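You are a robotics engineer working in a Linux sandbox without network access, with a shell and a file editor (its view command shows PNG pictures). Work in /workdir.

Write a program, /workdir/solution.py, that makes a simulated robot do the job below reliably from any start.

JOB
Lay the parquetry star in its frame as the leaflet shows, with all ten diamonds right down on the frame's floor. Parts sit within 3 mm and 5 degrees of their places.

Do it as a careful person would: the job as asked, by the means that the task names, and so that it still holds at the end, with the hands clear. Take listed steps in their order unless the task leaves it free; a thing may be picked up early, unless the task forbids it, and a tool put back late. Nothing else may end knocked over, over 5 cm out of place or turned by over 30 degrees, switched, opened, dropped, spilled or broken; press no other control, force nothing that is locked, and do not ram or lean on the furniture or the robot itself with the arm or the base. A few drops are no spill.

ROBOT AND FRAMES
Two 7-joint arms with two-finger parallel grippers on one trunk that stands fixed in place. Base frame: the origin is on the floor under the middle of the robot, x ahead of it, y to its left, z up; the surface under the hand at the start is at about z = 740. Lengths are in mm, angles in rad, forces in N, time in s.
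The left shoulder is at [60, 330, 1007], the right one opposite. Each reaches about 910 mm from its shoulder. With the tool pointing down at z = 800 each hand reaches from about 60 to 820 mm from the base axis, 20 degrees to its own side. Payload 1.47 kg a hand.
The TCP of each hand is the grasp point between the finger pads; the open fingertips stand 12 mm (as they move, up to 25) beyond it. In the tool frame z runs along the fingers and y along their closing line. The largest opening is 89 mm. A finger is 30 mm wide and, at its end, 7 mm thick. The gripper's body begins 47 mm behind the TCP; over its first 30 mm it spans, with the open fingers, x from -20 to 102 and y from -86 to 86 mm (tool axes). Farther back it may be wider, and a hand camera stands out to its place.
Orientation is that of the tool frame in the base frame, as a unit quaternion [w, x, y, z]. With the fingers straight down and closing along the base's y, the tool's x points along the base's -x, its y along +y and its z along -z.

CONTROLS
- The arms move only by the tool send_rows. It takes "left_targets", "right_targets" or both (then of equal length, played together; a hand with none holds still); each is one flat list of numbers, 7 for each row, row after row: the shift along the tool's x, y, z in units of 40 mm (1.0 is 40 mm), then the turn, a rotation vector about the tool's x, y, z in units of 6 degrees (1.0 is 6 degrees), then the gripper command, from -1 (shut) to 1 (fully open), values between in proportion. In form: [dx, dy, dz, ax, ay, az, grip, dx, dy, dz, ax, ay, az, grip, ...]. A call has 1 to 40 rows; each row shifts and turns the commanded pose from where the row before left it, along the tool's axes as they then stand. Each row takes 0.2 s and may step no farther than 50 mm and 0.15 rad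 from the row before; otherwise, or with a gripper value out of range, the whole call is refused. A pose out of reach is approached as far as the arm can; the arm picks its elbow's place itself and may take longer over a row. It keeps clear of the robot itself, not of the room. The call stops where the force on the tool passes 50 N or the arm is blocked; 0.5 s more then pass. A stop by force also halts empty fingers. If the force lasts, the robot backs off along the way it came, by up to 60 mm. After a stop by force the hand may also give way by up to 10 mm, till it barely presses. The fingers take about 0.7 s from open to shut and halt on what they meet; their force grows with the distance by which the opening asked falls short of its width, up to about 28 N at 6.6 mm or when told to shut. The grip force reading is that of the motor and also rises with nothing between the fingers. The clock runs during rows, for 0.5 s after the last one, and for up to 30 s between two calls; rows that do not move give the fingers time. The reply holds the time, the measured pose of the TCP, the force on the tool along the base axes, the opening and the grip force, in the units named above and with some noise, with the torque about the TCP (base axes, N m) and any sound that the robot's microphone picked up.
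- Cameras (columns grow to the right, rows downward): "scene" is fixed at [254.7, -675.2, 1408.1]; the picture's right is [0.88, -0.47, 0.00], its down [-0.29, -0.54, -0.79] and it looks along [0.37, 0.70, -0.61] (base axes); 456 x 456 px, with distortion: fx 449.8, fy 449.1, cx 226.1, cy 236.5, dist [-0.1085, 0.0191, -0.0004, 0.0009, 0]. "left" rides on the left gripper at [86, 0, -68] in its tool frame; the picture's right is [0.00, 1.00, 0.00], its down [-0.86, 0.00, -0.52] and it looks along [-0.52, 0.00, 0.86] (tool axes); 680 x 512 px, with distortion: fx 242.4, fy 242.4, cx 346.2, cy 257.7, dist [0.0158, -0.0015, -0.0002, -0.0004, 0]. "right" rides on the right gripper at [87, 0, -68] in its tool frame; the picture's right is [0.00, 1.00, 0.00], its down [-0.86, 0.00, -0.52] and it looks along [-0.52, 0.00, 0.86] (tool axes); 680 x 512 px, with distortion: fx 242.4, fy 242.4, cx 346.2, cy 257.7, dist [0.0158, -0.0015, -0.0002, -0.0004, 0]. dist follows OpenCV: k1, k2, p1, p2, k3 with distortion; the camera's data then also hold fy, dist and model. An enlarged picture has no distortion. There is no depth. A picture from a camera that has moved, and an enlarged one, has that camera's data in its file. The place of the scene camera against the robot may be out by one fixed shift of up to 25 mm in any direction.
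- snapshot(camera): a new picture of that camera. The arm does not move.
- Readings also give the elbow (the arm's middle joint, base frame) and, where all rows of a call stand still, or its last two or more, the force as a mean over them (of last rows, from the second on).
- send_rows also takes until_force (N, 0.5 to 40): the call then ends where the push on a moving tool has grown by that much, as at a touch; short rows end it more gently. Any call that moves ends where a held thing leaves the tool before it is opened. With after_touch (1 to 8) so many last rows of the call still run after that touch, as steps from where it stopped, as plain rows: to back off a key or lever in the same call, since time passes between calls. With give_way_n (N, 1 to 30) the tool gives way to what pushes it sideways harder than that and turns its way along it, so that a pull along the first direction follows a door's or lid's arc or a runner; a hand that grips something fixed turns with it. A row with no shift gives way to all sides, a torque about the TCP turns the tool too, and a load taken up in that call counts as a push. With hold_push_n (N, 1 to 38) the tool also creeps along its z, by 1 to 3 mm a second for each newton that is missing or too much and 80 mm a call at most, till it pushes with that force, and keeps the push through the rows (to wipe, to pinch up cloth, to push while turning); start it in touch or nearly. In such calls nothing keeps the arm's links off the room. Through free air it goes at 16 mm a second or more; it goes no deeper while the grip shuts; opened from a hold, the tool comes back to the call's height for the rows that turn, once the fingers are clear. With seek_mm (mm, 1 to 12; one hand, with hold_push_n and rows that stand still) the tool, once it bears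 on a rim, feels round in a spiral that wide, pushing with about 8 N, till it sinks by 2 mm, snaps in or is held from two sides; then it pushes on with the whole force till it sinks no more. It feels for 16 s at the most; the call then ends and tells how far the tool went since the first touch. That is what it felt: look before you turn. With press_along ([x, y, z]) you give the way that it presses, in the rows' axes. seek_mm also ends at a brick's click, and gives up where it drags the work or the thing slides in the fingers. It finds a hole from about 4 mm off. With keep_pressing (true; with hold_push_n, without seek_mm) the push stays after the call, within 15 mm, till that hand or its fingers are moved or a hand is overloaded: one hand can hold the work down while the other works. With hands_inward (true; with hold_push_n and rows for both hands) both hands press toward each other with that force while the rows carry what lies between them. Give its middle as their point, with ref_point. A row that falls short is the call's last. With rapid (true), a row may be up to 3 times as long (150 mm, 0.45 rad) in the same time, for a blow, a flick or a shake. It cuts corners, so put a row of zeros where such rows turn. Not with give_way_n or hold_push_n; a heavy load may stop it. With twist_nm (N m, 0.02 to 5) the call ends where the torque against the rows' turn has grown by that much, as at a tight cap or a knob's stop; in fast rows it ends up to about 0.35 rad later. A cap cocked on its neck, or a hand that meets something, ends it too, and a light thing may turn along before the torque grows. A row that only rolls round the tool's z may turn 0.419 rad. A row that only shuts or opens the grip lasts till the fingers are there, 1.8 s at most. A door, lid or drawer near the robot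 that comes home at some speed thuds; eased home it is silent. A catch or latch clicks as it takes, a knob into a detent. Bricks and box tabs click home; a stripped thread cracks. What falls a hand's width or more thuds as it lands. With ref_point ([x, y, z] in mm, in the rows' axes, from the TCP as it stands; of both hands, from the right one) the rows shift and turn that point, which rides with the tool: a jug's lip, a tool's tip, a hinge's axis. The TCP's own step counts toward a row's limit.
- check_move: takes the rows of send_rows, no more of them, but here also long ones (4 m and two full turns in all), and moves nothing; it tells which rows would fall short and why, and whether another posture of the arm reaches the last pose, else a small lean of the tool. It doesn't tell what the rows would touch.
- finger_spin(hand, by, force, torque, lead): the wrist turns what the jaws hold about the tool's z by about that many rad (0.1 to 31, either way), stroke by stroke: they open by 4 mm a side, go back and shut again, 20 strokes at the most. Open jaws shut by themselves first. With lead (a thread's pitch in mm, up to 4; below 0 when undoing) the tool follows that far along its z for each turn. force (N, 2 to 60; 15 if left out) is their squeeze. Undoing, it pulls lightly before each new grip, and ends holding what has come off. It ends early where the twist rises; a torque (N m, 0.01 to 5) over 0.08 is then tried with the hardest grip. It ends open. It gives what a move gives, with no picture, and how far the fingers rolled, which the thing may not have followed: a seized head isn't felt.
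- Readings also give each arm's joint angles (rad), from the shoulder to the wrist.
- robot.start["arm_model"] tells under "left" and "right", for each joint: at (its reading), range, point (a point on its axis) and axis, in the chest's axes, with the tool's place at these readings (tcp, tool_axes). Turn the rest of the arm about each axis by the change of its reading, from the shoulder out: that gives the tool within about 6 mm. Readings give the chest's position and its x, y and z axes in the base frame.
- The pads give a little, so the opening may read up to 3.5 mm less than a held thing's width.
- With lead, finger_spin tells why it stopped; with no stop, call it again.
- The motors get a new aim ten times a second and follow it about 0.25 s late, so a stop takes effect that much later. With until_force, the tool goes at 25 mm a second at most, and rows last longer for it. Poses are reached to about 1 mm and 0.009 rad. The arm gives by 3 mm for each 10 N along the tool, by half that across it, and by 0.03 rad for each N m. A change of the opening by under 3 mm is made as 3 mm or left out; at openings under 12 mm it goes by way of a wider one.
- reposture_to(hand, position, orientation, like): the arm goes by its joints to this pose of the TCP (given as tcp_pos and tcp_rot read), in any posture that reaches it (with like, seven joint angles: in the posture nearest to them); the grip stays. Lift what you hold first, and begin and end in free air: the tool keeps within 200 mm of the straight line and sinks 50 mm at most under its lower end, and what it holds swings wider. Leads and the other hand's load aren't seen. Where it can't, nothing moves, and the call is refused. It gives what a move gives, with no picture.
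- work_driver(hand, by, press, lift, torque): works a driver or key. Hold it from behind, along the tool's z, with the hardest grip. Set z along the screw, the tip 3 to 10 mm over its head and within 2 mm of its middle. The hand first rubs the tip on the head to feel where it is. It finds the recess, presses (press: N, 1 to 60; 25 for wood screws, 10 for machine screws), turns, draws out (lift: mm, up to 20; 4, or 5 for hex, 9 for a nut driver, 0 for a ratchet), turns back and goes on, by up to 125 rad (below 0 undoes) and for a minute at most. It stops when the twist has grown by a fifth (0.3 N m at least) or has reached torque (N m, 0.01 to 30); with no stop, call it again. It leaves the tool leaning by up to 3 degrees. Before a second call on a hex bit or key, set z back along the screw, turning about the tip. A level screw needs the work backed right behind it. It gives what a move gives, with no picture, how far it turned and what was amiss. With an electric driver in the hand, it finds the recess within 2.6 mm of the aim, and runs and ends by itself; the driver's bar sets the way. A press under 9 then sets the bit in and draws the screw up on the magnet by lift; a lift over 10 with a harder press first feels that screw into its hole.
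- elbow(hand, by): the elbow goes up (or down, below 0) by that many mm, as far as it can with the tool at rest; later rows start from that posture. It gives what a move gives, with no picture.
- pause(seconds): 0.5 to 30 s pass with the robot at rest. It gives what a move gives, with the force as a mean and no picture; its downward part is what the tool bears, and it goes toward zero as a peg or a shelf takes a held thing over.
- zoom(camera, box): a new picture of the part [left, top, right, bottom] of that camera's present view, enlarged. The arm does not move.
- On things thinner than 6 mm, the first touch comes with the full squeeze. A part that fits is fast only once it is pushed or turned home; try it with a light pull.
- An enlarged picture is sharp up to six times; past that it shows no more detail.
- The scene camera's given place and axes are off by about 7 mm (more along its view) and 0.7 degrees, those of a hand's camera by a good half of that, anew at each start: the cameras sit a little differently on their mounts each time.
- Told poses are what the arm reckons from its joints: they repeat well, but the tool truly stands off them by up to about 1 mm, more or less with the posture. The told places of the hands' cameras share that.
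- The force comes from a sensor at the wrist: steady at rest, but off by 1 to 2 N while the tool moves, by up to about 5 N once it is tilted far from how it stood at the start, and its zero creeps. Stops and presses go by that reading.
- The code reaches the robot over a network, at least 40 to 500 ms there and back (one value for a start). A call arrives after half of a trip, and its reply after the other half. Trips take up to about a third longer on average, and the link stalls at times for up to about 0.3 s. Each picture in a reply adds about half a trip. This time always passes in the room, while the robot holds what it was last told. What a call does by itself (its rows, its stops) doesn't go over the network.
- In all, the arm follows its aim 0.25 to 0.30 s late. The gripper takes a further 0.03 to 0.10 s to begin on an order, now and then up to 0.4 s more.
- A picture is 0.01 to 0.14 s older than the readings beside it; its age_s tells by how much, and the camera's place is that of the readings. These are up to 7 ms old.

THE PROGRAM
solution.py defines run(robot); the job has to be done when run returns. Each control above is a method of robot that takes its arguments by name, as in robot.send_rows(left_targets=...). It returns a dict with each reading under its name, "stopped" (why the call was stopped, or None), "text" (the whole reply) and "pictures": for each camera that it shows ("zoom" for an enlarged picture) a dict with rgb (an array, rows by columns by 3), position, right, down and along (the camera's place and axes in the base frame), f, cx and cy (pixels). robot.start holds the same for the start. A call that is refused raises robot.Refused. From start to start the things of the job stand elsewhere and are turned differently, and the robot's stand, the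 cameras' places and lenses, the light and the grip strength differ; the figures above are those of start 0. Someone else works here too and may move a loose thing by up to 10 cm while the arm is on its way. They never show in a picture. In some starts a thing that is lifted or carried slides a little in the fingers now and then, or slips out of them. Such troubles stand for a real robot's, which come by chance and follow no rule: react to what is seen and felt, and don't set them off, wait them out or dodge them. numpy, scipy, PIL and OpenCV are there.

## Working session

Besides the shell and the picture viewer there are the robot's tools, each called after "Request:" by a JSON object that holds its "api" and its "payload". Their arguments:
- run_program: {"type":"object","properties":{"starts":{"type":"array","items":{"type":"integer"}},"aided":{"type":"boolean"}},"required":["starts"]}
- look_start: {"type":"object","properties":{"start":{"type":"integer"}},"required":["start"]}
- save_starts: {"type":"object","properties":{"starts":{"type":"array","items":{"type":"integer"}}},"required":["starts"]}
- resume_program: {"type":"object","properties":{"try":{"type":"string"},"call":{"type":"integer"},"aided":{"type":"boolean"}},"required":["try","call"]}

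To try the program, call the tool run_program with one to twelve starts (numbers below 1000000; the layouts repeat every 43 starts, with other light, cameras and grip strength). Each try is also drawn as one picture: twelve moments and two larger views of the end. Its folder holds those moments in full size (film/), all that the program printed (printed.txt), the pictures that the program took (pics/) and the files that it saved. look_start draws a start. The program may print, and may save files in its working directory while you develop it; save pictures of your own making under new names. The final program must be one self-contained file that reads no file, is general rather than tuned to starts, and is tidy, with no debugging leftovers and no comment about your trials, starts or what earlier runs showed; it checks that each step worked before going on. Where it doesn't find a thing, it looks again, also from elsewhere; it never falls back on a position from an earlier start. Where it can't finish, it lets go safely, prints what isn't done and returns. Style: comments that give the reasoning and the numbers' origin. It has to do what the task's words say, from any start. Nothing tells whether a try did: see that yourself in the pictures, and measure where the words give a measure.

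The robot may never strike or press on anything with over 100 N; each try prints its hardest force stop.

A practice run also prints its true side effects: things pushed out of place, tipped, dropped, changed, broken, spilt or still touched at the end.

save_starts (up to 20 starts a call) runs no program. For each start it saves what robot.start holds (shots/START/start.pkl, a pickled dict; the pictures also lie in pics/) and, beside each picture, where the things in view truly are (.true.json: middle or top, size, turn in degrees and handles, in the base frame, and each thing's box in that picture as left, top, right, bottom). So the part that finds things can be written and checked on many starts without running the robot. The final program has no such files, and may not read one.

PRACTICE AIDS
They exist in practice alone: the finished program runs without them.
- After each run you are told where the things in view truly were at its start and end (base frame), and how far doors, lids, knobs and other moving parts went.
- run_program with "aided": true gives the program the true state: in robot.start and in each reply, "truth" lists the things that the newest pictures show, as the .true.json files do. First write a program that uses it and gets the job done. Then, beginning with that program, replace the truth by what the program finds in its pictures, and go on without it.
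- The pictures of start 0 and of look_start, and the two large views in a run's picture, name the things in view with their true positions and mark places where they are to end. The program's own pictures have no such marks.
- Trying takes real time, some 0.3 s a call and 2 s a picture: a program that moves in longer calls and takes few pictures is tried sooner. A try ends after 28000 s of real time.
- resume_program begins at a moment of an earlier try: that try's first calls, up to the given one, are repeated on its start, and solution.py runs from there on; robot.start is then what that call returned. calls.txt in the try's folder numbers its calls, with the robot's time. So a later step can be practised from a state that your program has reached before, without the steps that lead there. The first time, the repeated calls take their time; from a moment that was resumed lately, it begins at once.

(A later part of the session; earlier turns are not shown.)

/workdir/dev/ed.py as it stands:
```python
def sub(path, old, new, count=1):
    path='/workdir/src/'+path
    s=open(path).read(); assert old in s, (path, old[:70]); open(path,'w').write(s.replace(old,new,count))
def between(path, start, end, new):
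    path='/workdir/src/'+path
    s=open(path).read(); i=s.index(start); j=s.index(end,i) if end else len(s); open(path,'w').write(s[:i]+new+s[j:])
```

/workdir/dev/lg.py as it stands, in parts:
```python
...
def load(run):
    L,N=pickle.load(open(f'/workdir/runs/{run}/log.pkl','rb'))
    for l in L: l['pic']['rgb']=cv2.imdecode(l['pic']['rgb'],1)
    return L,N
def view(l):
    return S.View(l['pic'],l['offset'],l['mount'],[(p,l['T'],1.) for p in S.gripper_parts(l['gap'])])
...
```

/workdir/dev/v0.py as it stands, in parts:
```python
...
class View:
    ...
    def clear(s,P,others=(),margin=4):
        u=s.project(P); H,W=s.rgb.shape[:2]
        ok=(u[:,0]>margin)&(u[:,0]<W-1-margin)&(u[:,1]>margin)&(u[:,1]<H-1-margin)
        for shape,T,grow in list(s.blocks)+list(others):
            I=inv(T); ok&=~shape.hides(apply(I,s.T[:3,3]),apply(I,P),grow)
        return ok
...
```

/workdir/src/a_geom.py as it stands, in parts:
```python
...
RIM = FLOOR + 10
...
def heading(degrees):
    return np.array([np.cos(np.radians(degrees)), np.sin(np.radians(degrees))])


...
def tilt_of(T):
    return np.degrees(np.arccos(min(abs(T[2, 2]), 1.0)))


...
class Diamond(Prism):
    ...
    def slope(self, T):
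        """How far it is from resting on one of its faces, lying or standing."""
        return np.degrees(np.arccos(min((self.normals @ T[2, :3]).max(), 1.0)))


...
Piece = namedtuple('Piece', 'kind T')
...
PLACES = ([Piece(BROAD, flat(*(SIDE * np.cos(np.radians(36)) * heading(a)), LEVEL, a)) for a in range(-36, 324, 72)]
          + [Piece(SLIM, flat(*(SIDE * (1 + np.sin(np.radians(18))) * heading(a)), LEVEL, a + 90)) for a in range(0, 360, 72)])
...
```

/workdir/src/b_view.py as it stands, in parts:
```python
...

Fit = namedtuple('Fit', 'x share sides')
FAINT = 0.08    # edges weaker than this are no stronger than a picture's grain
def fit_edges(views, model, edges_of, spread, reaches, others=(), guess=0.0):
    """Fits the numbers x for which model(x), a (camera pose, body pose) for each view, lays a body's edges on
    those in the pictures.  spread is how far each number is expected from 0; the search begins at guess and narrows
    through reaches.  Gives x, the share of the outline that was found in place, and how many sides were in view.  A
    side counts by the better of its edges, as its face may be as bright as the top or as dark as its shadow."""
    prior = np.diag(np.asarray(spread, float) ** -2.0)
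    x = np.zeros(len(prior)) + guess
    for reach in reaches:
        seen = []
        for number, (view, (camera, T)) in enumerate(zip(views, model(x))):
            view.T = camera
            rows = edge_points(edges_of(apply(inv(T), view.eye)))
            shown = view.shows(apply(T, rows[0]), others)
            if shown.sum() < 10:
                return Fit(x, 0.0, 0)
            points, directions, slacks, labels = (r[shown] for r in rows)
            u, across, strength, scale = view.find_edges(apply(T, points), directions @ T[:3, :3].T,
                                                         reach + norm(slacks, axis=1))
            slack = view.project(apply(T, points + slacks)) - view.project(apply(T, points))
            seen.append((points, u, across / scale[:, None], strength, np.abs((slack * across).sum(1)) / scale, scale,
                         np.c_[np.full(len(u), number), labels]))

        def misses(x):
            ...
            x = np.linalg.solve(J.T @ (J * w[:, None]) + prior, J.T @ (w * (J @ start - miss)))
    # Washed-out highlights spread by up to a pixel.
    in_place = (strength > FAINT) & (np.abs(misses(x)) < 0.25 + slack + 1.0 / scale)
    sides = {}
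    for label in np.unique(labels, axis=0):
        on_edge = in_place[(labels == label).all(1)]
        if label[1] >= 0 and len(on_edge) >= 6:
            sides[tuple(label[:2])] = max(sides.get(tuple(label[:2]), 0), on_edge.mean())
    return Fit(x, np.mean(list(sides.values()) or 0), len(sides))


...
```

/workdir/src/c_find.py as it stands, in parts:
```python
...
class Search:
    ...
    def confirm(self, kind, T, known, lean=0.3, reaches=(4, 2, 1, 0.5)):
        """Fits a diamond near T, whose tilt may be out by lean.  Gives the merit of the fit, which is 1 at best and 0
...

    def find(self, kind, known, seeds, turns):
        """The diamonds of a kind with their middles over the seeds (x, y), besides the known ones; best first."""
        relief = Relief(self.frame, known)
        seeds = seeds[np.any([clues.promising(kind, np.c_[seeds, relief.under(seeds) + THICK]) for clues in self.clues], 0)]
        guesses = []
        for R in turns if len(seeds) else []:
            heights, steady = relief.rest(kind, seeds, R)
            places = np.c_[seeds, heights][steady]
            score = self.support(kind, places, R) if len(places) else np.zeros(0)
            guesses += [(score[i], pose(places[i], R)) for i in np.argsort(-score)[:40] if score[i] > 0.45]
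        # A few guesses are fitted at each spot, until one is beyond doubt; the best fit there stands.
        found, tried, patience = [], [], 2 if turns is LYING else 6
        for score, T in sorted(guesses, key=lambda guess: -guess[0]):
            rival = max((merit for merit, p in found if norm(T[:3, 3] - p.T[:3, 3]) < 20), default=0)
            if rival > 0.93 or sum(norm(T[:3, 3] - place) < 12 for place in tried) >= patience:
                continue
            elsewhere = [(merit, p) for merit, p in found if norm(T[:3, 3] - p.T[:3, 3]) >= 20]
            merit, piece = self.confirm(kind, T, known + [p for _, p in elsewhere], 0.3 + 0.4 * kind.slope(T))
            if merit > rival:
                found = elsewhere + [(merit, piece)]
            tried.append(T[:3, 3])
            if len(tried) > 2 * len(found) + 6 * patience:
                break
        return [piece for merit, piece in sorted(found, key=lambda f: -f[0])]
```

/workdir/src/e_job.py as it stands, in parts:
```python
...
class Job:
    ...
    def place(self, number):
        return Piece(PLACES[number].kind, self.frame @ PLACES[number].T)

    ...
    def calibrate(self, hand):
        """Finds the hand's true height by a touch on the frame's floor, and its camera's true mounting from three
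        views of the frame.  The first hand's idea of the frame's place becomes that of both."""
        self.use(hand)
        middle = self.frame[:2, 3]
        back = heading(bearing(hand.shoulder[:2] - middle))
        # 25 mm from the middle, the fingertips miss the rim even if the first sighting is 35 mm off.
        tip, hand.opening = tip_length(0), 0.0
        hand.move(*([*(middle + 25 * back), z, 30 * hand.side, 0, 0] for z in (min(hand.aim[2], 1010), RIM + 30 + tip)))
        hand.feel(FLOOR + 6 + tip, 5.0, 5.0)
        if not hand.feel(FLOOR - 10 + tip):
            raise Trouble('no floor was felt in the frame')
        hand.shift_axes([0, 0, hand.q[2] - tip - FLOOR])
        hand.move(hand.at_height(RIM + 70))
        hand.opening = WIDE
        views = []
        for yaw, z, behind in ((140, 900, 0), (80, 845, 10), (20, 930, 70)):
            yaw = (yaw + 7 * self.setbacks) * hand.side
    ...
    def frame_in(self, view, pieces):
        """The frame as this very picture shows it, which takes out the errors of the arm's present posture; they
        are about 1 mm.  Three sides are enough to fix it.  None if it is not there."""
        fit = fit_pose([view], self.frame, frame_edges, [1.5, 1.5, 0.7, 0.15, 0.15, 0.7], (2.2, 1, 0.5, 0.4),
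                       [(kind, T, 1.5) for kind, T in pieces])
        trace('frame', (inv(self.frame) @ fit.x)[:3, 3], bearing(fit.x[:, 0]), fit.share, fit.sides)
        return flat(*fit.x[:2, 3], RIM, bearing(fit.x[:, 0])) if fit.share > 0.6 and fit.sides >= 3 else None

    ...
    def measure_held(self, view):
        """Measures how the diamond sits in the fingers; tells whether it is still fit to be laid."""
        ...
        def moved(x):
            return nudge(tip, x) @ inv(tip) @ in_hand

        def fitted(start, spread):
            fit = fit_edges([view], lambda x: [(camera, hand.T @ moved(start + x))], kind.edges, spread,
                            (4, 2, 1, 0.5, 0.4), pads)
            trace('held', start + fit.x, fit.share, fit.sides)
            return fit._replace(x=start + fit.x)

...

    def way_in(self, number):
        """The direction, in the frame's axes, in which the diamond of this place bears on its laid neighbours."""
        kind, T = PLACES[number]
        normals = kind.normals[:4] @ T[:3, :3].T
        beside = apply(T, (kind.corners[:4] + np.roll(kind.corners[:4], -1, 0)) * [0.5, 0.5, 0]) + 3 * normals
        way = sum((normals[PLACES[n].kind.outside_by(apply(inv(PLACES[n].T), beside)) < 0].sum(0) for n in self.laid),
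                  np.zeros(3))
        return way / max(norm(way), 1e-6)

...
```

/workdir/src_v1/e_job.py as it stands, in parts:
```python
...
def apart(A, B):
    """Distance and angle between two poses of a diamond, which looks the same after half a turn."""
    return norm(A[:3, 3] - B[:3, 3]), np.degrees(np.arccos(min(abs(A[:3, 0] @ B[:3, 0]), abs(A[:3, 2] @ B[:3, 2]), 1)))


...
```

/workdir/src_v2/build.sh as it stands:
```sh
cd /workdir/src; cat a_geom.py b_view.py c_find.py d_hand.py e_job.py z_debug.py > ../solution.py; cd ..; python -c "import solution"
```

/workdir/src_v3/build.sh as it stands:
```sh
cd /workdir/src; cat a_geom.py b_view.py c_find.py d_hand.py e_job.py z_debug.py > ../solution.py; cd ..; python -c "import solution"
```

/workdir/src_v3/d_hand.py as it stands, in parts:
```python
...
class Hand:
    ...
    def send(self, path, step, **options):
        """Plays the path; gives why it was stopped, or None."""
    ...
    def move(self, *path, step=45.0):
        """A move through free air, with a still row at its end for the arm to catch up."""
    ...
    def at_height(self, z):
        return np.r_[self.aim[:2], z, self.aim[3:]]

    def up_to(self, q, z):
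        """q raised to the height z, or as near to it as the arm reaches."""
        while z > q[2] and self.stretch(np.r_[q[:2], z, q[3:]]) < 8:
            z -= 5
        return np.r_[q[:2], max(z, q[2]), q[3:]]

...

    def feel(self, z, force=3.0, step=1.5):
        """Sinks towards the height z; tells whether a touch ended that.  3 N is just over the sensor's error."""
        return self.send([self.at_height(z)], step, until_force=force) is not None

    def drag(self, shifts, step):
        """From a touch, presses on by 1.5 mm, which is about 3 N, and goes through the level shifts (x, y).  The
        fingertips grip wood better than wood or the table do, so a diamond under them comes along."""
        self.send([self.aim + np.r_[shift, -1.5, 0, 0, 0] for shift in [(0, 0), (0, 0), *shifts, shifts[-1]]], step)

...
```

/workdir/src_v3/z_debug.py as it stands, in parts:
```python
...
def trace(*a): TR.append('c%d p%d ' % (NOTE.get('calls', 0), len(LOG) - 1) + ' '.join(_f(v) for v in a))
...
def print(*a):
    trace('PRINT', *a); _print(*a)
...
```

```bash
cd /workdir && PYTHONPATH=dev python - <<'E'
from ed import *
sub('b_view.py',"Fit = namedtuple('Fit', 'x share sides')","Fit = namedtuple('Fit', 'x share sides weight')")
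sub('b_view.py',"return Fit(x, 0.0, 0)","return Fit(x, 0.0, 0, 0.0)")
sub('b_view.py',"    return Fit(x, np.mean(list(sides.values()) or 0), len(sides))","    return Fit(x, np.mean(list(sides.values()) or 0), len(sides), np.mean(in_place * np.minimum(strength / 0.4, 1)))")
between('e_job.py','''        def fitted(start, spread):''','''    def way_in(self, number):''','''        def best(starts, spread):
            fits = [fit_edges([view], lambda x: [(camera, hand.T @ moved(start + x))], kind.edges, spread,
                              (2, 1, 0.5, 0.4), pads) for start in starts]
            for start, fit in zip(starts, fits): trace('held', start + fit.x, fit.share, fit.sides, fit.weight)
            start, fit = max(zip(starts, fits), key=lambda pair: pair[1].weight)
            return fit._replace(x=start + fit.x)

        fit = best(np.zeros((1, 6)), [1.5, 1, 0.4, 0.2, 0.3, 1])
        sunk = best(np.array([[0, 0, z, 0, 0, 0] for z in (3, 6)]), [1.5, 1, 2, 0.2, 0.5, 1])
        tipped = best(np.array([[0, 0, z, 0, a, 0] for z in (0, 4) for a in (-8, 8)]), [3, 1, 3, 0.5, 8, 1])
        if sunk.weight > fit.weight + 0.04:
            fit = sunk
        if tipped.weight > fit.weight + 0.08:
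            fit = tipped
        if fit.share > 0.6:
            hand.held = Piece(kind, moved(fit.x))
        return fit.share > 0.6 and abs(fit.x[4]) < 3.5 and depth - fit.x[2] > 2

''')
E
sh src/build.sh; cat > dev/t23.py <<'E'
from lg import *
from multiprocessing import Pool
K={'broad':S.BROAD,'slim':S.SLIM}
class H: pass
D=[l for l in pickle.load(open('held.pkl','rb')) if l['id'] not in [('023_start20',i) for i in (16,17,18,19)]]
def one(n):
    l=dict(D[n]); l['pic']=dict(l['pic']); l['pic']['rgb']=cv2.imdecode(l['pic']['rgb'],1)
    j=S.Job.__new__(S.Job); j.hand=H(); j.hand.T=l['T']; j.hand.gap=l['gap']; j.hand.held=S.Piece(K[l['held'][0]],l['held'][1]); j.frame=l['frame']
    S.TR.clear(); v=view(l); r=j.measure_held(v); T=l['T']@j.hand.held.T; tr=list(S.TR)
    F=j.frame_in(v,[S.Piece(S.PLACES[n].kind,P) for n,P in l['laid'].items()]+[S.Piece(j.hand.held.kind,T)])
    if F is None: F=l['frame']
    c=np.array([585 if F[0,3]<610 else 635,round(F[1,3]/50)*50,761])
    e=T[:3,3]-F[:3,3]-(l['tr']['centre']-c)
    e[:2]=e[:2]@np.c_[S.heading(l['q'][3]),S.heading(l['q'][3]+90)]
    return l['id'],l['held'][0],bool(r),e,S.tilt_of(T),l['tr']['tilt'],tr,(l['T']@l['held'][1])[2,3]-l['tr']['centre'][2]
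with Pool(2) as p: R=p.map(one,range(len(D)))
pickle.dump(R,open('heldR.pkl','wb'))
for k in K:
    e=np.array([r[3] for r in R if r[1]==k and r[2]]); print(k,len(e),'rejected',sum(r[1]==k and not r[2] for r in R),e.mean(0),e.std(0))
for r in R:
    if not r[2] or np.linalg.norm(r[3][:2])>1.4 or abs(r[3][2])>1.2 or (len(sys.argv)>1 and abs(r[7])>1.8):
        print(r[0],r[1],r[2],r[3],'tilt %.1f'%r[4],r[5],'sunk %.1f'%r[7])
        if len(sys.argv)>2:
            for t in r[6]: print('      ',t)
E
cd dev; OMP_NUM_THREADS=1 python t23.py 1
```

```text
broad 88 rejected 3 [-0.05 -0.03 -0.14] [0.41 0.4  0.32]
slim 84 rejected 1 [-0.17  0.04 -0.01] [0.52 0.42 0.37]
('014_start1', 39) broad False [ 1.61 -0.23 -1.93] tilt 0.3 2 sunk 3.8
('014_start2', 36) slim False [-0.14 -0.68 -0.93] tilt 18.1 18 sunk -2.4
('018_start2', 41) slim True [-0.97  0.33 -0.46] tilt 0.3 0 sunk 2.1
('023_start10', 44) slim True [-0.08  0.45 -0.86] tilt 0.4 0 sunk 3.1
('023_start11', 24) broad False [ 0.21 -0.44  0.01] tilt 3.8 3 sunk 2.8
('023_start17', 28) slim True [-1.92  0.11  0.84] tilt 0.2 0 sunk 1.5
('023_start19', 21) broad True [ 0.25 -0.04  0.24] tilt 2.7 2 sunk 6.8
('023_start19', 37) slim True [-0.21  0.23 -1.2 ] tilt 0.2 0 sunk -1.6
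('023_start19', 40) slim True [-0.24 -0.31 -0.44] tilt 0.2 0 sunk 2.8
('023_start20', 13) broad True [ 0.33 -0.1  -0.62] tilt 0.1 0 sunk 3.8
('023_start20', 15) broad True [ 0.21 -0.02 -0.31] tilt 0.2 0 sunk 5.8
('023_start20', 21) broad True [-0.11  0.2  -0.53] tilt 0.4 1 sunk 5.3
('023_start9', 16) broad True [ 0.1  -0.23  0.01] tilt 0.2 1 sunk 2.7
('023_start9', 17) broad False [-0.57  0.11  0.11] tilt 3.8 3 sunk 5.3
```

```bash
cd /workdir/dev && python - <<'E'
import pickle,re,numpy as np
R=pickle.load(open('heldR.pkl','rb'))
np.set_printoptions(precision=2,suppress=True,linewidth=200)
W=np.array([[float(t.split()[-1]) for t in r[6]] for r in R]); SH=np.array([[float(t.split()[-3]) for t in r[6]] for r in R])
sunk=np.array([r[7] for r in R]); still=np.abs(sunk)<1.2
print('firm weight',np.percentile(W[still,0],[0,1,5,25,50,100]),'share',np.percentile(SH[still,0],[0,1,5,25,50,100]))
print('sunk-firm',np.percentile(W[still,1:3].max(1)-W[still,0],[0,50,75,95,99,100]))
print('tip-firm',np.percentile(W[still,3:].max(1)-W[still,0],[0,50,75,95,99,100]))
for r in R:
    if abs(r[7])>1.2 or not r[2]:
        print(r[0],r[1],r[2],r[3],r[5],'%.1f'%r[7])
        for t in r[6]: print('      ',t[8:])
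E
```

```text
firm weight [0.78 0.79 0.84 0.95 0.98 1.  ] share [0.88 0.92 0.95 1.   1.   1.  ]
sunk-firm [-0.78  0.    0.    0.01  0.01  0.01]
tip-firm [-0.37  0.    0.    0.01  0.01  0.02]
('014_start1', 39) broad False [ 1.61 -0.23 -1.93] 2 3.8
       eld [0.4 -0.2 -0.1 -0.0 -0.0 0.2] 0.47 3 0.19
       eld [3.2 -1.2 2.6 -0.0 -0.0 0.5] 0.76 3 0.77
       eld [1.8 -0.5 5.5 -0.0 0.3 0.6] 1.00 3 0.80
       eld [0.3 0.2 1.4 -0.1 -9.2 0.3] 0.78 3 0.43
       eld [1.0 -1.0 -0.9 0.0 10.7 -0.2] 0.44 3 0.28
       eld [0.5 0.2 3.7 -0.1 -5.2 0.3] 0.69 3 0.40
       eld [2.1 -0.7 2.3 0.4 7.0 -0.9] 0.66 3 0.47
('014_start2', 36) slim False [-0.14 -0.68 -0.93] 18 -2.4
       eld [-0.4 0.2 0.0 0.0 0.0 -0.1] 0.36 4 0.22
       eld [0.3 -1.3 3.4 -0.0 0.1 0.0] 0.66 4 0.34
       eld [-0.6 -0.5 6.0 0.0 0.1 0.6] 0.53 4 0.28
       eld [0.4 0.4 0.4 -0.0 -9.0 -0.2] 0.29 4 0.17
       eld [-0.8 0.2 -1.3 0.1 18.6 0.9] 1.00 4 1.00
       eld [-0.4 0.4 4.5 -0.0 -8.5 0.2] 0.38 4 0.26
       eld [-1.7 0.1 0.6 0.1 17.2 0.6] 0.79 4 0.56
('018_start2', 41) slim True [-0.97  0.33 -0.46] 0 2.1
       eld [1.1 0.2 0.2 0.0 -0.0 -0.3] 0.84 4 0.89
       eld [0.3 -0.5 2.4 0.0 -0.1 0.4] 1.00 4 0.99
       eld [0.2 -0.5 2.6 0.0 -0.2 0.4] 1.00 4 0.99
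       eld [0.3 -0.5 2.5 0.1 -0.5 0.3] 1.00 4 0.99
       eld [0.3 -0.5 2.4 0.1 -0.3 0.3] 1.00 4 0.99
       eld [0.3 -0.5 2.6 0.0 -0.6 0.3] 1.00 4 0.99
       eld [0.3 -0.5 2.6 0.1 -0.4 0.3] 1.00 4 0.99
('023_start10', 44) slim True [-0.08  0.45 -0.86] 0 3.1
       eld [1.4 1.5 0.3 -0.0 -0.0 0.1] 0.85 4 0.87
       eld [0.1 0.2 3.8 0.0 -0.1 1.2] 0.99 4 0.98
       eld [-0.0 0.2 4.0 -0.0 -0.1 1.2] 1.00 4 0.99
       eld [0.3 0.2 3.3 -0.0 -0.4 1.2] 0.72 4 0.78
       eld [0.1 0.2 3.8 0.0 -0.1 1.2] 0.99 4 0.98
       eld [-0.0 0.2 4.0 -0.0 -0.5 1.2] 1.00 4 0.99
       eld [0.0 0.2 4.0 -0.0 -0.3 1.2] 1.00 4 0.99
('023_start11', 24) broad False [ 0.21 -0.44  0.01] 3 2.8
       eld [1.2 -1.3 0.4 0.0 0.0 -1.0] 0.81 3 0.70
       eld [1.0 -1.3 0.7 0.0 -0.1 -0.9] 0.83 3 0.70
       eld [-0.6 -0.7 5.6 -0.1 0.2 0.5] 1.00 3 0.72
       eld [0.4 -1.5 -2.7 -0.0 -6.7 -0.2] 0.80 3 0.56
       eld [1.5 -0.6 -2.1 0.1 11.2 -0.3] 0.75 3 0.39
       eld [0.8 -0.5 3.4 -0.1 -6.2 1.3] 0.85 3 0.54
       eld [0.6 -1.5 2.8 0.0 3.8 -0.3] 1.00 3 0.97
('023_start17', 28) slim True [-1.92  0.11  0.84] 0 1.5
       eld [-0.1 1.4 0.7 0.0 0.1 0.0] 1.00 4 0.92
       eld [-0.5 1.2 1.5 0.0 -0.2 0.1] 1.00 4 0.92
       eld [-0.6 1.2 1.6 -0.0 -0.3 0.1] 1.00 4 0.92
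       eld [-0.5 1.2 1.6 0.0 -0.6 0.0] 1.00 4 0.92
       eld [-0.5 1.2 1.6 0.0 -0.5 0.0] 1.00 4 0.92
       eld [-0.6 1.2 1.7 0.0 -0.7 0.0] 1.00 4 0.92
       eld [-1.7 0.6 4.8 -0.0 0.2 0.3] 0.54 4 0.62
('023_start19', 21) broad True [ 0.25 -0.04  0.24] 2 6.8
       eld [-0.0 0.1 -0.1 0.0 0.0 0.0] 0.46 4 0.27
       eld [0.6 0.0 5.6 0.0 0.1 -0.2] 0.70 3 0.76
       eld [-0.7 0.4 8.0 0.0 0.3 -0.1] 0.98 3 0.72
       eld [0.6 -0.2 -0.3 -0.1 -11.0 0.4] 0.66 4 0.59
       eld [-0.8 0.2 1.3 -0.0 8.6 -0.1] 0.61 3 0.27
       eld [0.3 0.1 6.1 0.2 0.9 -0.1] 0.71 3 0.78
       eld [0.1 0.2 6.6 0.4 2.6 -0.4] 0.97 3 0.88
('023_start19', 37) slim True [-0.21  0.23 -1.2 ] 0 -1.6
       eld [-0.4 -0.8 -0.4 -0.0 -0.1 -0.1] 0.99 4 0.97
       eld [-0.2 -0.8 -0.7 -0.0 -0.2 -0.1] 1.00 4 0.98
       eld [0.8 -0.0 5.7 0.0 0.0 -0.9] 0.56 4 0.31
       eld [-0.2 -0.7 -0.6 0.1 -0.5 -0.2] 1.00 4 0.99
       eld [-0.2 -0.7 -0.7 0.0 -0.3 -0.2] 1.00 4 0.98
       eld [0.9 -0.8 2.2 0.0 -6.4 -0.1] 0.54 4 0.38
       eld [0.2 0.5 2.7 -0.0 11.4 -1.3] 0.80 4 0.51
('023_start19', 40) slim True [-0.24 -0.31 -0.44] 0 2.8
       eld [1.4 -1.5 0.3 -0.0 0.0 0.1] 0.92 4 0.94
       eld [0.1 -0.4 3.2 -0.0 -0.1 -0.7] 1.00 4 1.00
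       eld [0.0 -0.4 3.3 -0.0 -0.2 -0.7] 1.00 4 1.00
       eld [1.0 -0.3 1.0 0.0 -2.7 -1.1] 0.82 4 0.73
       eld [0.1 -0.5 3.2 -0.1 -0.3 -0.7] 1.00 4 1.00
       eld [0.0 -0.4 3.4 -0.1 -0.5 -0.7] 1.00 4 1.00
       eld [0.0 -0.4 3.3 -0.1 -0.4 -0.7] 1.00 4 1.00
('023_start20', 13) broad True [ 0.33 -0.1  -0.62] 0 3.8
       eld [0.4 -0.3 -0.2 -0.0 -0.0 0.2] 0.40 4 0.40
       eld [0.2 -0.4 4.4 -0.0 0.3 0.7] 1.00 3 0.96
       eld [0.2 -0.3 4.5 -0.0 0.2 0.6] 1.00 3 0.96
       eld [1.0 -0.5 0.8 -0.3 -4.4 0.8] 0.77 4 0.71
       eld [-0.5 -0.4 1.9 -0.0 7.5 0.4] 0.53 3 0.40
       eld [1.4 -0.1 0.8 0.0 -3.7 -0.5] 0.66 4 0.69
       eld [0.3 -0.3 4.2 -0.1 0.9 0.4] 1.00 3 0.96
('023_start20', 15) broad True [ 0.21 -0.02 -0.31] 0 5.8
       eld [0.1 -0.3 -0.1 -0.0 -0.0 0.1] 0.54 4 0.42
       eld [0.0 -0.4 6.1 -0.0 0.1 0.5] 1.00 3 0.97
       eld [-0.0 -0.4 6.2 -0.0 0.0 0.5] 1.00 3 0.97
       eld [1.0 -0.7 1.3 -0.3 -6.9 0.9] 0.97 3 0.69
       eld [-0.6 -0.1 0.6 0.0 6.1 -0.5] 0.39 3 0.25
       eld [1.6 0.0 1.6 0.1 -5.8 -0.9] 0.63 4 0.59
       eld [0.0 -0.4 6.1 -0.1 0.3 0.4] 1.00 3 0.97
('023_start20', 21) broad True [-0.11  0.2  -0.53] 1 5.3
       eld [0.8 -0.6 0.5 -0.0 0.1 -0.1] 0.42 4 0.40
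       eld [0.2 -0.5 5.0 -0.0 0.1 0.3] 0.79 3 0.82
       eld [-0.2 -0.6 5.8 -0.0 0.4 0.6] 1.00 3 0.97
       eld [0.9 -0.7 0.2 -0.1 -7.1 0.4] 0.53 4 0.48
       eld [-0.2 -0.1 -0.1 0.3 4.3 -1.0] 0.57 3 0.41
       eld [1.1 -0.2 2.0 0.0 -3.3 -0.7] 0.72 4 0.71
       eld [-0.0 -0.5 5.5 -0.1 1.2 0.3] 1.00 3 0.97
('023_start9', 16) broad True [ 0.1  -0.23  0.01] 1 2.7
       eld [1.3 -0.9 -0.0 0.0 0.0 -0.3] 0.54 4 0.32
       eld [1.4 -1.0 2.7 0.0 -0.4 0.1] 1.00 3 0.97
       eld [1.4 -1.0 2.7 0.0 -0.5 0.1] 1.00 3 0.97
       eld [1.8 -1.1 -0.8 -0.1 -8.5 0.4] 0.71 3 0.53
       eld [0.4 -1.2 -0.9 0.0 8.3 0.4] 0.73 3 0.44
       eld [1.3 -1.1 3.0 0.0 -1.3 0.4] 1.00 3 0.97
       eld [0.6 -0.8 4.2 0.1 5.6 -0.9] 0.85 3 0.56
('023_start9', 17) broad False [-0.57  0.11  0.11] 3 5.3
       eld [-0.6 0.1 -0.0 0.0 -0.0 -0.6] 0.52 4 0.32
       eld [0.1 -0.5 3.3 0.1 -0.1 -0.5] 1.00 3 0.73
       eld [-0.0 -0.2 3.7 0.0 -0.3 -0.6] 1.00 3 0.73
       eld [0.9 -0.5 -0.6 -0.0 -12.9 0.5] 0.71 3 0.50
       eld [-1.1 -0.3 1.4 -0.1 5.3 0.3] 0.67 3 0.45
       eld [-0.5 -0.1 5.1 0.0 -3.9 0.3] 1.00 3 1.00
       eld [-1.6 0.1 6.5 0.1 4.8 -1.1] 0.85 3 0.58
```

```bash
cd /workdir && PYTHONPATH=dev python - <<'E'
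from ed import *
between('e_job.py','''        def best(starts, spread):''','''    def way_in(self, number):''','''        def fitted(start, spread):
            fit = fit_edges([view], lambda x: [(camera, hand.T @ moved(start + x))], kind.edges, spread, (2, 1, 0.5, 0.4), pads)
            return fit._replace(x=start + fit.x)

        # Between the pads it can sink and tip.  One picture tells that only to about 0.5 mm and 1 degree, so it is
        # taken to sit as it did unless another pose shows clearly better.
        fit = fitted(np.zeros(6), [1.5, 1, 0.4, 0.2, 0.3, 1])
        trace('held', fit.x, fit.share, fit.sides, fit.weight)
        if fit.weight < 0.97:
            slid = max((fitted(np.array([0, 0, sunk, 0, tipped, 0]), [2, 1, 2, 0.3, 3, 1])
                        for sunk, tipped in product((0, 3, 6), (-12, -4, 0, 4, 12))), key=lambda fit: fit.weight)
            trace('held', slid.x, slid.share, slid.sides, slid.weight)
            fit = slid if slid.weight > fit.weight + 0.03 else fit
        if fit.weight > 0.7:
            hand.held = Piece(kind, moved(fit.x))
        return fit.weight > 0.7 and abs(fit.x[4]) < 6 and depth - fit.x[2] > 1.5

''')
sub('b_view.py',"""Gives x, the share of the outline that was found in place, and how many sides were in view.  A
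    side counts by the better of its edges, as its face may be as bright as the top or as dark as its shadow.""",
"""Gives x, the share of the outline that was found in place, how many sides were in view, and a
    weight that goes to 1 when every edge is strong and in place.  In the share, a side counts by the better of its
    edges, as its face may be as bright as the top or as dark as its shadow.""")
E
sh src/build.sh; cd dev; OMP_NUM_THREADS=1 python t23.py 1
```

```text
broad 90 rejected 1 [-0.05 -0.04 -0.14] [0.41 0.41 0.32]
slim 84 rejected 1 [-0.16  0.04 -0.03] [0.52 0.42 0.4 ]
('014_start1', 39) broad True [-0.03 -0.87 -0.07] tilt 2.6 2 sunk 3.8
('014_start2', 36) slim False [-0.05 -0.68 -1.05] tilt 18.0 18 sunk -2.4
('018_start2', 41) slim True [-0.62  0.34 -1.09] tilt 1.7 0 sunk 2.1
('023_start10', 44) slim True [ 0.26  0.47 -1.46] tilt 1.7 0 sunk 3.1
('023_start11', 24) broad True [ 0.24 -0.44 -0.03] tilt 3.7 3 sunk 2.8
('023_start17', 28) slim True [-1.92  0.11  0.84] tilt 0.2 0 sunk 1.5
('023_start19', 21) broad True [0.13 0.01 0.4 ] tilt 2.8 2 sunk 6.8
('023_start19', 37) slim True [-0.21  0.23 -1.2 ] tilt 0.2 0 sunk -1.6
('023_start19', 40) slim True [-0.26 -0.33 -0.38] tilt 0.2 0 sunk 2.8
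('023_start20', 13) broad True [ 0.31 -0.07 -0.59] tilt 0.3 0 sunk 3.8
('023_start20', 15) broad True [ 0.17 -0.   -0.22] tilt 0.3 0 sunk 5.8
('023_start20', 21) broad True [-0.38  0.24 -0.06] tilt 1.4 1 sunk 5.3
('023_start9', 16) broad True [ 0.35 -0.26 -0.43] tilt 1.2 1 sunk 2.7
('023_start9', 17) broad False [-0.49  0.11 -0.05] tilt 4.2 3 sunk 5.3
```

```bash
cd /workdir && PYTHONPATH=dev python - <<'E'
from ed import *
sub('e_job.py',"product((0, 3, 6), (-12, -4, 0, 4, 12))), key=lambda fit: fit.weight)","product((-3, 0, 3, 6), (-12, -4, 0, 4, 12))),\n                       key=lambda fit: fit.weight - abs(fit.x[4]) / 100)")
sub('e_job.py',"        hand.move(*([*(middle + 25 * back), z, 30 * hand.side, 0, 0] for z in (min(hand.aim[2], 1010), RIM + 30 + tip)))\n",
"        q = np.r_[middle + 25 * back, RIM + 30 + tip, 30 * hand.side, 0, 0]\n        hand.move(hand.up_to(q, hand.aim[2]), q)\n")
E
sh src/build.sh; for s in "19 232 262" "11 62 90" "18 30 50" "9 140 160"; do set -- $s; echo == $1; awk -v a=$2 -v b=$3 '{c=substr($1,2)+0; if(c>=a&&c<=b)print}' runs/023_start$1/trace.txt | grep -v -e " way "  -e " inspect " | cut -c1-170; done; grep " inspect " runs/023_start11/trace.txt | tail -10; cat dev/ev.py; cd dev;  OMP_NUM_THREADS=1 python t23.py 1
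```

```text
== 19
c239 p32 settled [-0.4 0.3 1.8 0.0 -0.1 -0.4] [0.1 0.2 -0.2]
c240 p32 down 5 False [-0.7 0.2 9.2 0.0 -0.1 -0.4] 7.03 [0.2 0.2 -0.3]
c248 p32 press 5 False [0.0 0.0] -0.30
c250 p32 PRINT Trying again: the slim diamond is not down on the floor of the frame
c252 p33 frame [0.6 0.3 -0.6] -0.17 0.90 20
c254 p34 frame [-0.1 0.4 0.1] -0.19 1.00 20
c254 p34 confirm slim [699.3 -51.1 760.0] 0.05 0.99 7 0.90 1.00 True
c254 p34 confirm slim [697.3 -50.6 777.9] 0.08 0.67 8 0.59 0.83 True
c254 p34 confirm slim [698.0 -47.7 776.9] 0.02 0.62 8 0.68 1.00 False
c254 p34 loose ((slim [609.0 -228.0 751.0] 0) (slim [707.0 -383.0 750.0] 0) (slim [755.0 -264.0 751.0] 0) (slim [499.0 -311.0 749.0] 0) (slim [699.0 -51.0 760.0] 0))
c254 p34 coax 5 [699.3 -51.1 760.0] 0.05 [-0.1 0.1 -0.1]
c258 p34 press 5 True [-0.1 0.1] -0.30
c261 p34 press 5 True [0.0 0.0] -0.20
== 11
c62 p11 OFF [-0.6 1.6 2.5 0.3 -0.1 0.2]
c64 p11 lay 1 left 3.69 [657.4 322.4 775.8 33.8 -0.0 0.0] [668.7 25.0 785.4 72.3 0.0 0.0]
c66 p12 confirm broad [659.4 322.5 750.6] 0.05 1.00 4 0.89 1.00 True
c70 p12 gripped 0.00 [0.1 -0.0 0.1 -0.2 -0.1 0.0] 9.00
c71 p12 PRINT Trying again: the fingers did not close on the sides of the diamond
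c74 p13 confirm broad [779.5 181.5 751.1] 0.05 1.00 4 0.91 1.00 True
c74 p13 confirm broad [663.1 205.0 751.4] 0.14 1.00 4 0.89 1.00 True
c74 p13 confirm broad [565.8 318.3 751.2] 0.09 1.00 4 0.93 1.00 True
c74 p13 confirm broad [658.8 209.9 770.5] 0.01 0.90 4 0.81 0.97 True
c74 p13 confirm broad [505.0 270.3 769.5] 0.06 0.86 4 0.63 1.00 True
c74 p13 confirm broad [764.7 187.9 771.0] 0.02 0.61 4 0.74 1.00 True
c74 p13 confirm broad [763.8 185.5 771.2] 0.04 0.74 4 0.79 1.00 True
c74 p13 confirm broad [505.2 269.3 770.8] 0.04 0.64 4 0.59 0.94 True
c74 p13 confirm broad [661.4 207.9 771.6] 0.05 0.70 4 0.51 0.89 True
c74 p13 loose ((broad [778.0 182.0 751.0] 0) (broad [496.0 271.0 750.0] 0) (broad [661.0 205.0 752.0] 0) (slim [643.0 -248.0 749.0] 0) (slim [531.0 -185.0 751.0] 0) (slim
c75 p13 lay 1 left 0.74 [661.1 205.4 776.2 35.2 0.1 -0.1] [668.7 25.0 785.4 72.3 0.0 0.0]
c77 p14 confirm broad [662.5 204.5 750.7] 0.19 1.00 4 0.89 1.00 True
c81 p14 gripped 47.20 [0.2 -0.2 0.1 0.2 -0.1 0.0] 9.00
c84 p15 held [-0.4 -1.3 0.2 -0.0 0.1 -0.4] 1.00 4
c84 p15 held [-0.4 -1.3 0.2 -0.0 0.0 -0.4] 1.00 4
c84 p15 frame [0.4 -0.7 0.1] 0.38 1.00 7
c87 p15 settled [0.0 -0.2 -1.5 0.0 0.0 -0.0] [0.1 -0.1 -0.2]
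c88 p15 down 1 True [0.2 -0.5 -0.1 0.0 0.0 0.2] 0.00 [0.1 -0.1 0.3]
== 18
c30 p8 confirm slim [439.1 -127.1 749.4] 0.15 1.00 4 0.97 1.00 True
c30 p8 confirm slim [582.2 -259.9 748.5] 0.38 1.00 4 0.93 1.00 True
c30 p8 confirm slim [706.5 -226.2 749.2] 0.18 1.00 4 0.96 1.00 True
c30 p8 confirm slim [617.2 -115.5 749.6] 0.11 1.00 4 0.93 1.00 True
c30 p8 confirm slim [720.0 -128.3 750.4] 0.13 1.00 4 0.89 1.00 True
c30 p8 confirm slim [780.7 236.8 749.8] 0.05 0.67 4 0.58 0.44 True
c30 p8 confirm slim [780.7 236.6 749.9] 0.01 0.63 4 0.57 0.42 True
c30 p8 confirm slim [780.5 138.8 749.9] 0.01 0.60 4 0.55 0.36 True
c30 p8 confirm slim [781.8 209.1 750.1] 0.03 0.66 4 0.51 0.47 True
c30 p8 confirm slim [779.6 143.9 750.0] 0.03 0.65 4 0.53 0.36 True
c30 p8 confirm slim [778.8 221.4 750.0] 0.02 0.65 4 0.57 0.39 True
c30 p8 confirm slim [782.0 207.0 750.0] 0.03 0.64 4 0.49 0.50 True
c30 p8 confirm slim [782.0 221.5 749.7] 0.06 0.68 4 0.48 0.47 True
c30 p8 confirm slim [783.5 155.2 750.3] 0.02 0.49 4 0.41 0.56 True
c30 p8 confirm slim [775.4 -165.3 750.1] 0.01 0.61 4 0.40 0.64 True
c30 p8 confirm slim [659.6 160.8 753.0] 0.00 0.50 4 0.36 0.58 True
c30 p8 confirm slim [776.0 -147.5 750.1] 0.01 0.44 4 0.37 0.64 True
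c30 p8 confirm slim [744.1 -122.3 750.1] 0.01 0.62 3 0.43 0.39 False
c30 p8 confirm slim [666.1 159.4 752.9] 0.04 0.50 4 0.37 0.53 True
c30 p8 confirm slim [774.2 -165.1 750.0] 0.01 0.58 4 0.41 0.56 True
c30 p8 confirm slim [775.1 -180.2 750.2] 0.02 0.64 4 0.43 0.64 True
c30 p8 confirm slim [775.4 -142.4 750.1] 0.01 0.49 4 0.41 0.64 True
c30 p8 loose ((broad [716.0 360.0 752.0] 0) (broad [399.0 305.0 750.0] 0) (broad [692.0 237.0 752.0] 0) (broad [597.0 327.0 752.0] 0) (broad [531.0 232.0 751.0] 0) (slim 
c33 p8 lay 0 left 3.97 [597.5 327.4 775.9 126.8 0.0 0.0] [618.6 28.8 785.4 108.4 0.0 0.0]
c35 p9 confirm broad [598.2 327.7 750.1] 0.03 1.00 4 0.90 1.00 True
c40 p10 confirm broad [716.6 358.7 751.6] 0.16 1.00 4 0.95 1.00 True
c40 p10 confirm broad [692.5 236.3 751.3] 0.09 1.00 4 0.95 1.00 True
c40 p10 confirm broad [531.7 231.1 750.6] 0.06 1.00 4 0.97 1.00 True
c40 p10 confirm broad [618.8 381.5 751.0] 0.12 1.00 4 0.94 1.00 True
c40 p10 confirm broad [702.2 352.5 773.0] 0.12 0.74 4 0.71 0.97 True
c40 p10 confirm broad [681.1 239.0 770.5] 0.05 0.95 4 0.74 0.97 True
c40 p10 confirm broad [531.3 234.4 771.2] 0.00 0.83 4 0.87 0.97 True
c40 p10 confirm broad [698.6 348.1 772.8] 0.04 0.89 4 0.86 0.97 True
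c40 p10 confirm broad [678.7 238.3 771.4] 0.02 0.60 4 0.82 1.00 True
c40 p10 confirm broad [406.8 302.0 769.2] 0.11 0.67 4 0.53 1.00 True
c40 p10 confirm broad [409.7 298.8 769.9] 0.03 0.83 4 0.81 1.00 True
c40 p10 confirm broad [531.3 234.3 771.0] 0.01 0.87 4 0.89 0.97 True
c40 p10 confirm broad [706.1 351.1 772.0] 0.14 0.60 4 0.59 0.83 True
c40 p10 loose ((broad [716.0 360.0 752.0] 0) (broad [399.0 305.0 750.0] 0) (broad [692.0 237.0 752.0] 0) (broad [531.0 232.0 751.0] 0) (slim [439.0 -127.0 749.0] 0) (slim
c41 p10 lay 0 left 1.01 [618.9 381.6 775.4 124.8 0.0 -0.1] [618.6 28.8 785.4 108.4 0.0 0.0]
c43 p11 confirm broad [619.3 382.5 750.2] 0.12 1.00 4 0.90 1.00 True
c47 p11 gripped 47.20 [-0.6 0.5 -0.3 -0.4 0.2 -0.4] 9.00
== 9
c140 p22 held [-1.2 -1.1 -0.2 -0.2 -0.1 -0.4] 1.00 4
c140 p22 held [-1.2 -1.1 -0.2 -0.1 -0.0 -0.3] 1.00 4
c140 p22 frame [0.0 -0.2 0.0] -0.01 1.00 10
c143 p22 STOPPED stopped in row 3 (left hand): the held thing left the tool; the commanded pose is now the measured one
c143 p22 PRINT Trying again: the diamond slipped out of the fingers
c146 p23 frame [0.3 0.1 -0.0] -0.07 1.00 20
c148 p24 frame [0.2 0.4 -0.1] -0.08 0.99 20
c148 p24 confirm broad [545.5 51.0 760.8] 0.14 1.00 8 0.89 1.00 True
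c148 p24 confirm broad [621.9 24.7 779.2] 0.02 0.48 8 0.47 1.00 True
c148 p24 confirm broad [620.8 21.9 780.5] 0.02 0.50 8 0.47 0.86 True
c148 p24 loose ((broad [718.0 344.0 752.0] 0) (slim [564.0 -242.0 750.0] 0) (slim [395.0 -78.0 751.0] 0) (slim [532.0 -157.0 749.0] 0) (slim [723.0 -137.0 751.0] 0) (slim
c148 p24 coax 3 [545.5 51.0 760.8] 0.14 [0.0 1.5 1.9]
c152 p24 press 3 True [0.0 1.5] -0.10
c155 p24 press 3 True [0.0 0.0] -0.20
c158 p25 frame [0.5 -0.2 -0.2] -0.10 1.00 20
c159 p25 lay 4 left 19.56 [716.8 343.1 779.5 30.9 -4.0 -0.1] [574.0 12.5 788.3 108.0 -4.0 0.0]
c315 p41 inspect 0 [0.8 -0.3] 0.36 1.00 1.00
c315 p41 inspect 1 [0.3 -0.3] 0.36 1.00 1.00
c315 p41 inspect 2 [0.8 -0.2] -0.16 1.00 1.00
c315 p41 inspect 3 [0.6 0.3] -0.13 1.00 1.00
c315 p41 inspect 4 [0.8 0.4] 0.85 0.98 1.00
c315 p41 inspect 5 [-1.1 0.6] 0.75 0.99 1.00
c315 p41 inspect 6 [-1.4 0.7] -0.04 1.00 1.00
c315 p41 inspect 7 [0.3 0.6] -0.16 1.00 1.00
c315 p41 inspect 8 [0.2 -0.2] -0.17 1.00 1.00
c315 p41 inspect 9 [0.9 -0.1] -0.32 1.00 1.00
# end check of aided runs from the last logged truth: python ev.py RUN
from lg import *
import glob
for d in sorted(glob.glob(f'/workdir/runs/{sys.argv[1]}_start*'),key=lambda d:int(d.split('start')[-1])):
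    L,N=pickle.load(open(d+'/log.pkl','rb')); tr=[l for l in L if l['tag']=='inspect'][-1]['truth']
    f=np.array([t for t in tr if 'frame' in t['name']][0]['centre'][:2]); E=[]
    for kind,T in S.PLACES:
        c=[t for t in tr if t['name'].startswith(kind.name)]; b=min(c,key=lambda t:np.linalg.norm(t['centre'][:2]-f-T[:2,3]))
        E.append((np.linalg.norm(b['centre'][:2]-f-T[:2,3]),abs(S.wrap(b['yaw']+90-S.bearing(T[:,0]),180)),abs(b['centre'][2]-761),b['tilt']))
    print(d.split('/')[-1],'worst mm, deg, dz, tilt',np.max(E,0),'pics',len(L),'calls',N['calls'])
broad 90 rejected 1 [-0.05 -0.04 -0.14] [0.41 0.41 0.31]
slim 84 rejected 1 [-0.17  0.04 -0.01] [0.52 0.42 0.37]
('014_start1', 39) broad True [-0.03 -0.87 -0.07] tilt 2.6 2 sunk 3.8
('014_start2', 36) slim False [ 0.08 -0.69 -1.25] tilt 17.9 18 sunk -2.4
('018_start2', 41) slim True [-1.02  0.35 -0.36] tilt 0.3 0 sunk 2.1
('023_start10', 44) slim True [-0.05  0.45 -0.9 ] tilt 0.5 0 sunk 3.1
('023_start11', 24) broad True [ 0.27 -0.44 -0.06] tilt 3.7 3 sunk 2.8
('023_start17', 28) slim True [-1.92  0.11  0.84] tilt 0.2 0 sunk 1.5
('023_start19', 21) broad True [ 0.27 -0.02  0.21] tilt 2.5 2 sunk 6.8
('023_start19', 37) slim True [-0.21  0.23 -1.2 ] tilt 0.2 0 sunk -1.6
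('023_start19', 40) slim True [-0.34 -0.32 -0.28] tilt 0.2 0 sunk 2.8
('023_start20', 13) broad True [ 0.31 -0.07 -0.59] tilt 0.3 0 sunk 3.8
('023_start20', 15) broad True [ 0.22 -0.01 -0.32] tilt 0.2 0 sunk 5.8
('023_start20', 21) broad True [-0.24  0.2  -0.32] tilt 0.9 1 sunk 5.3
('023_start9', 16) broad True [ 0.21 -0.27 -0.19] tilt 0.7 1 sunk 2.7
('023_start9', 17) broad False [-0.64  0.12  0.24] tilt 3.3 3 sunk 5.3
```

```bash
cd /workdir && PYTHONPATH=dev python - <<'E'
from ed import *
between('d_hand.py','''    def feel(self, z''','''    def drag(self''','''    def feel(self, z, force=3.0, step=1.5):
        """Sinks towards the height z; tells whether it met something.  3 N is just over the sensor's error."""
        free = self.force[2]
        return self.send([self.at_height(z)], step, until_force=force) is not None or self.force[2] > free + force

''')
sub('c_find.py','''    def find(self, kind, known, seeds, turns):''','''    def is_twin(self, T, piece):
        """Whether a diamond at T would show just where the piece does.  From afar, their edges could not be told apart."""
        ways = [T[:3, 3] - view.eye for view in self.views]
        return all(norm(np.cross(way, (piece.T - T)[:3, 3])) < 8 * norm(way) for way in ways)

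    def find(self, kind, known, seeds, turns):''')
sub('c_find.py','''            if rival > 0.93 or sum(norm(T[:3, 3] - place) < 12 for place in tried) >= patience:
                continue
            elsewhere = [(merit, p) for merit, p in found if norm(T[:3, 3] - p.T[:3, 3]) >= 20]
            merit, piece = self.confirm(kind, T, known + [p for _, p in elsewhere], 0.3 + 0.4 * kind.slope(T))
            if merit > rival:
''','''            if rival > 0.93 or sum(norm(T[:3, 3] - place) < 12 for place in tried) >= patience:
                continue
            elsewhere = [(merit, p) for merit, p in found if norm(T[:3, 3] - p.T[:3, 3]) >= 20]
            others = known + [p for _, p in elsewhere]
            merit, piece = self.confirm(kind, T, others, 0.3 + 0.4 * kind.slope(T))
            if merit > rival and not any(p.kind is kind and self.is_twin(piece.T, p) for p in others):
''')
E
sh src/build.sh; python -c "import solution"
```

```text
(no output)
```

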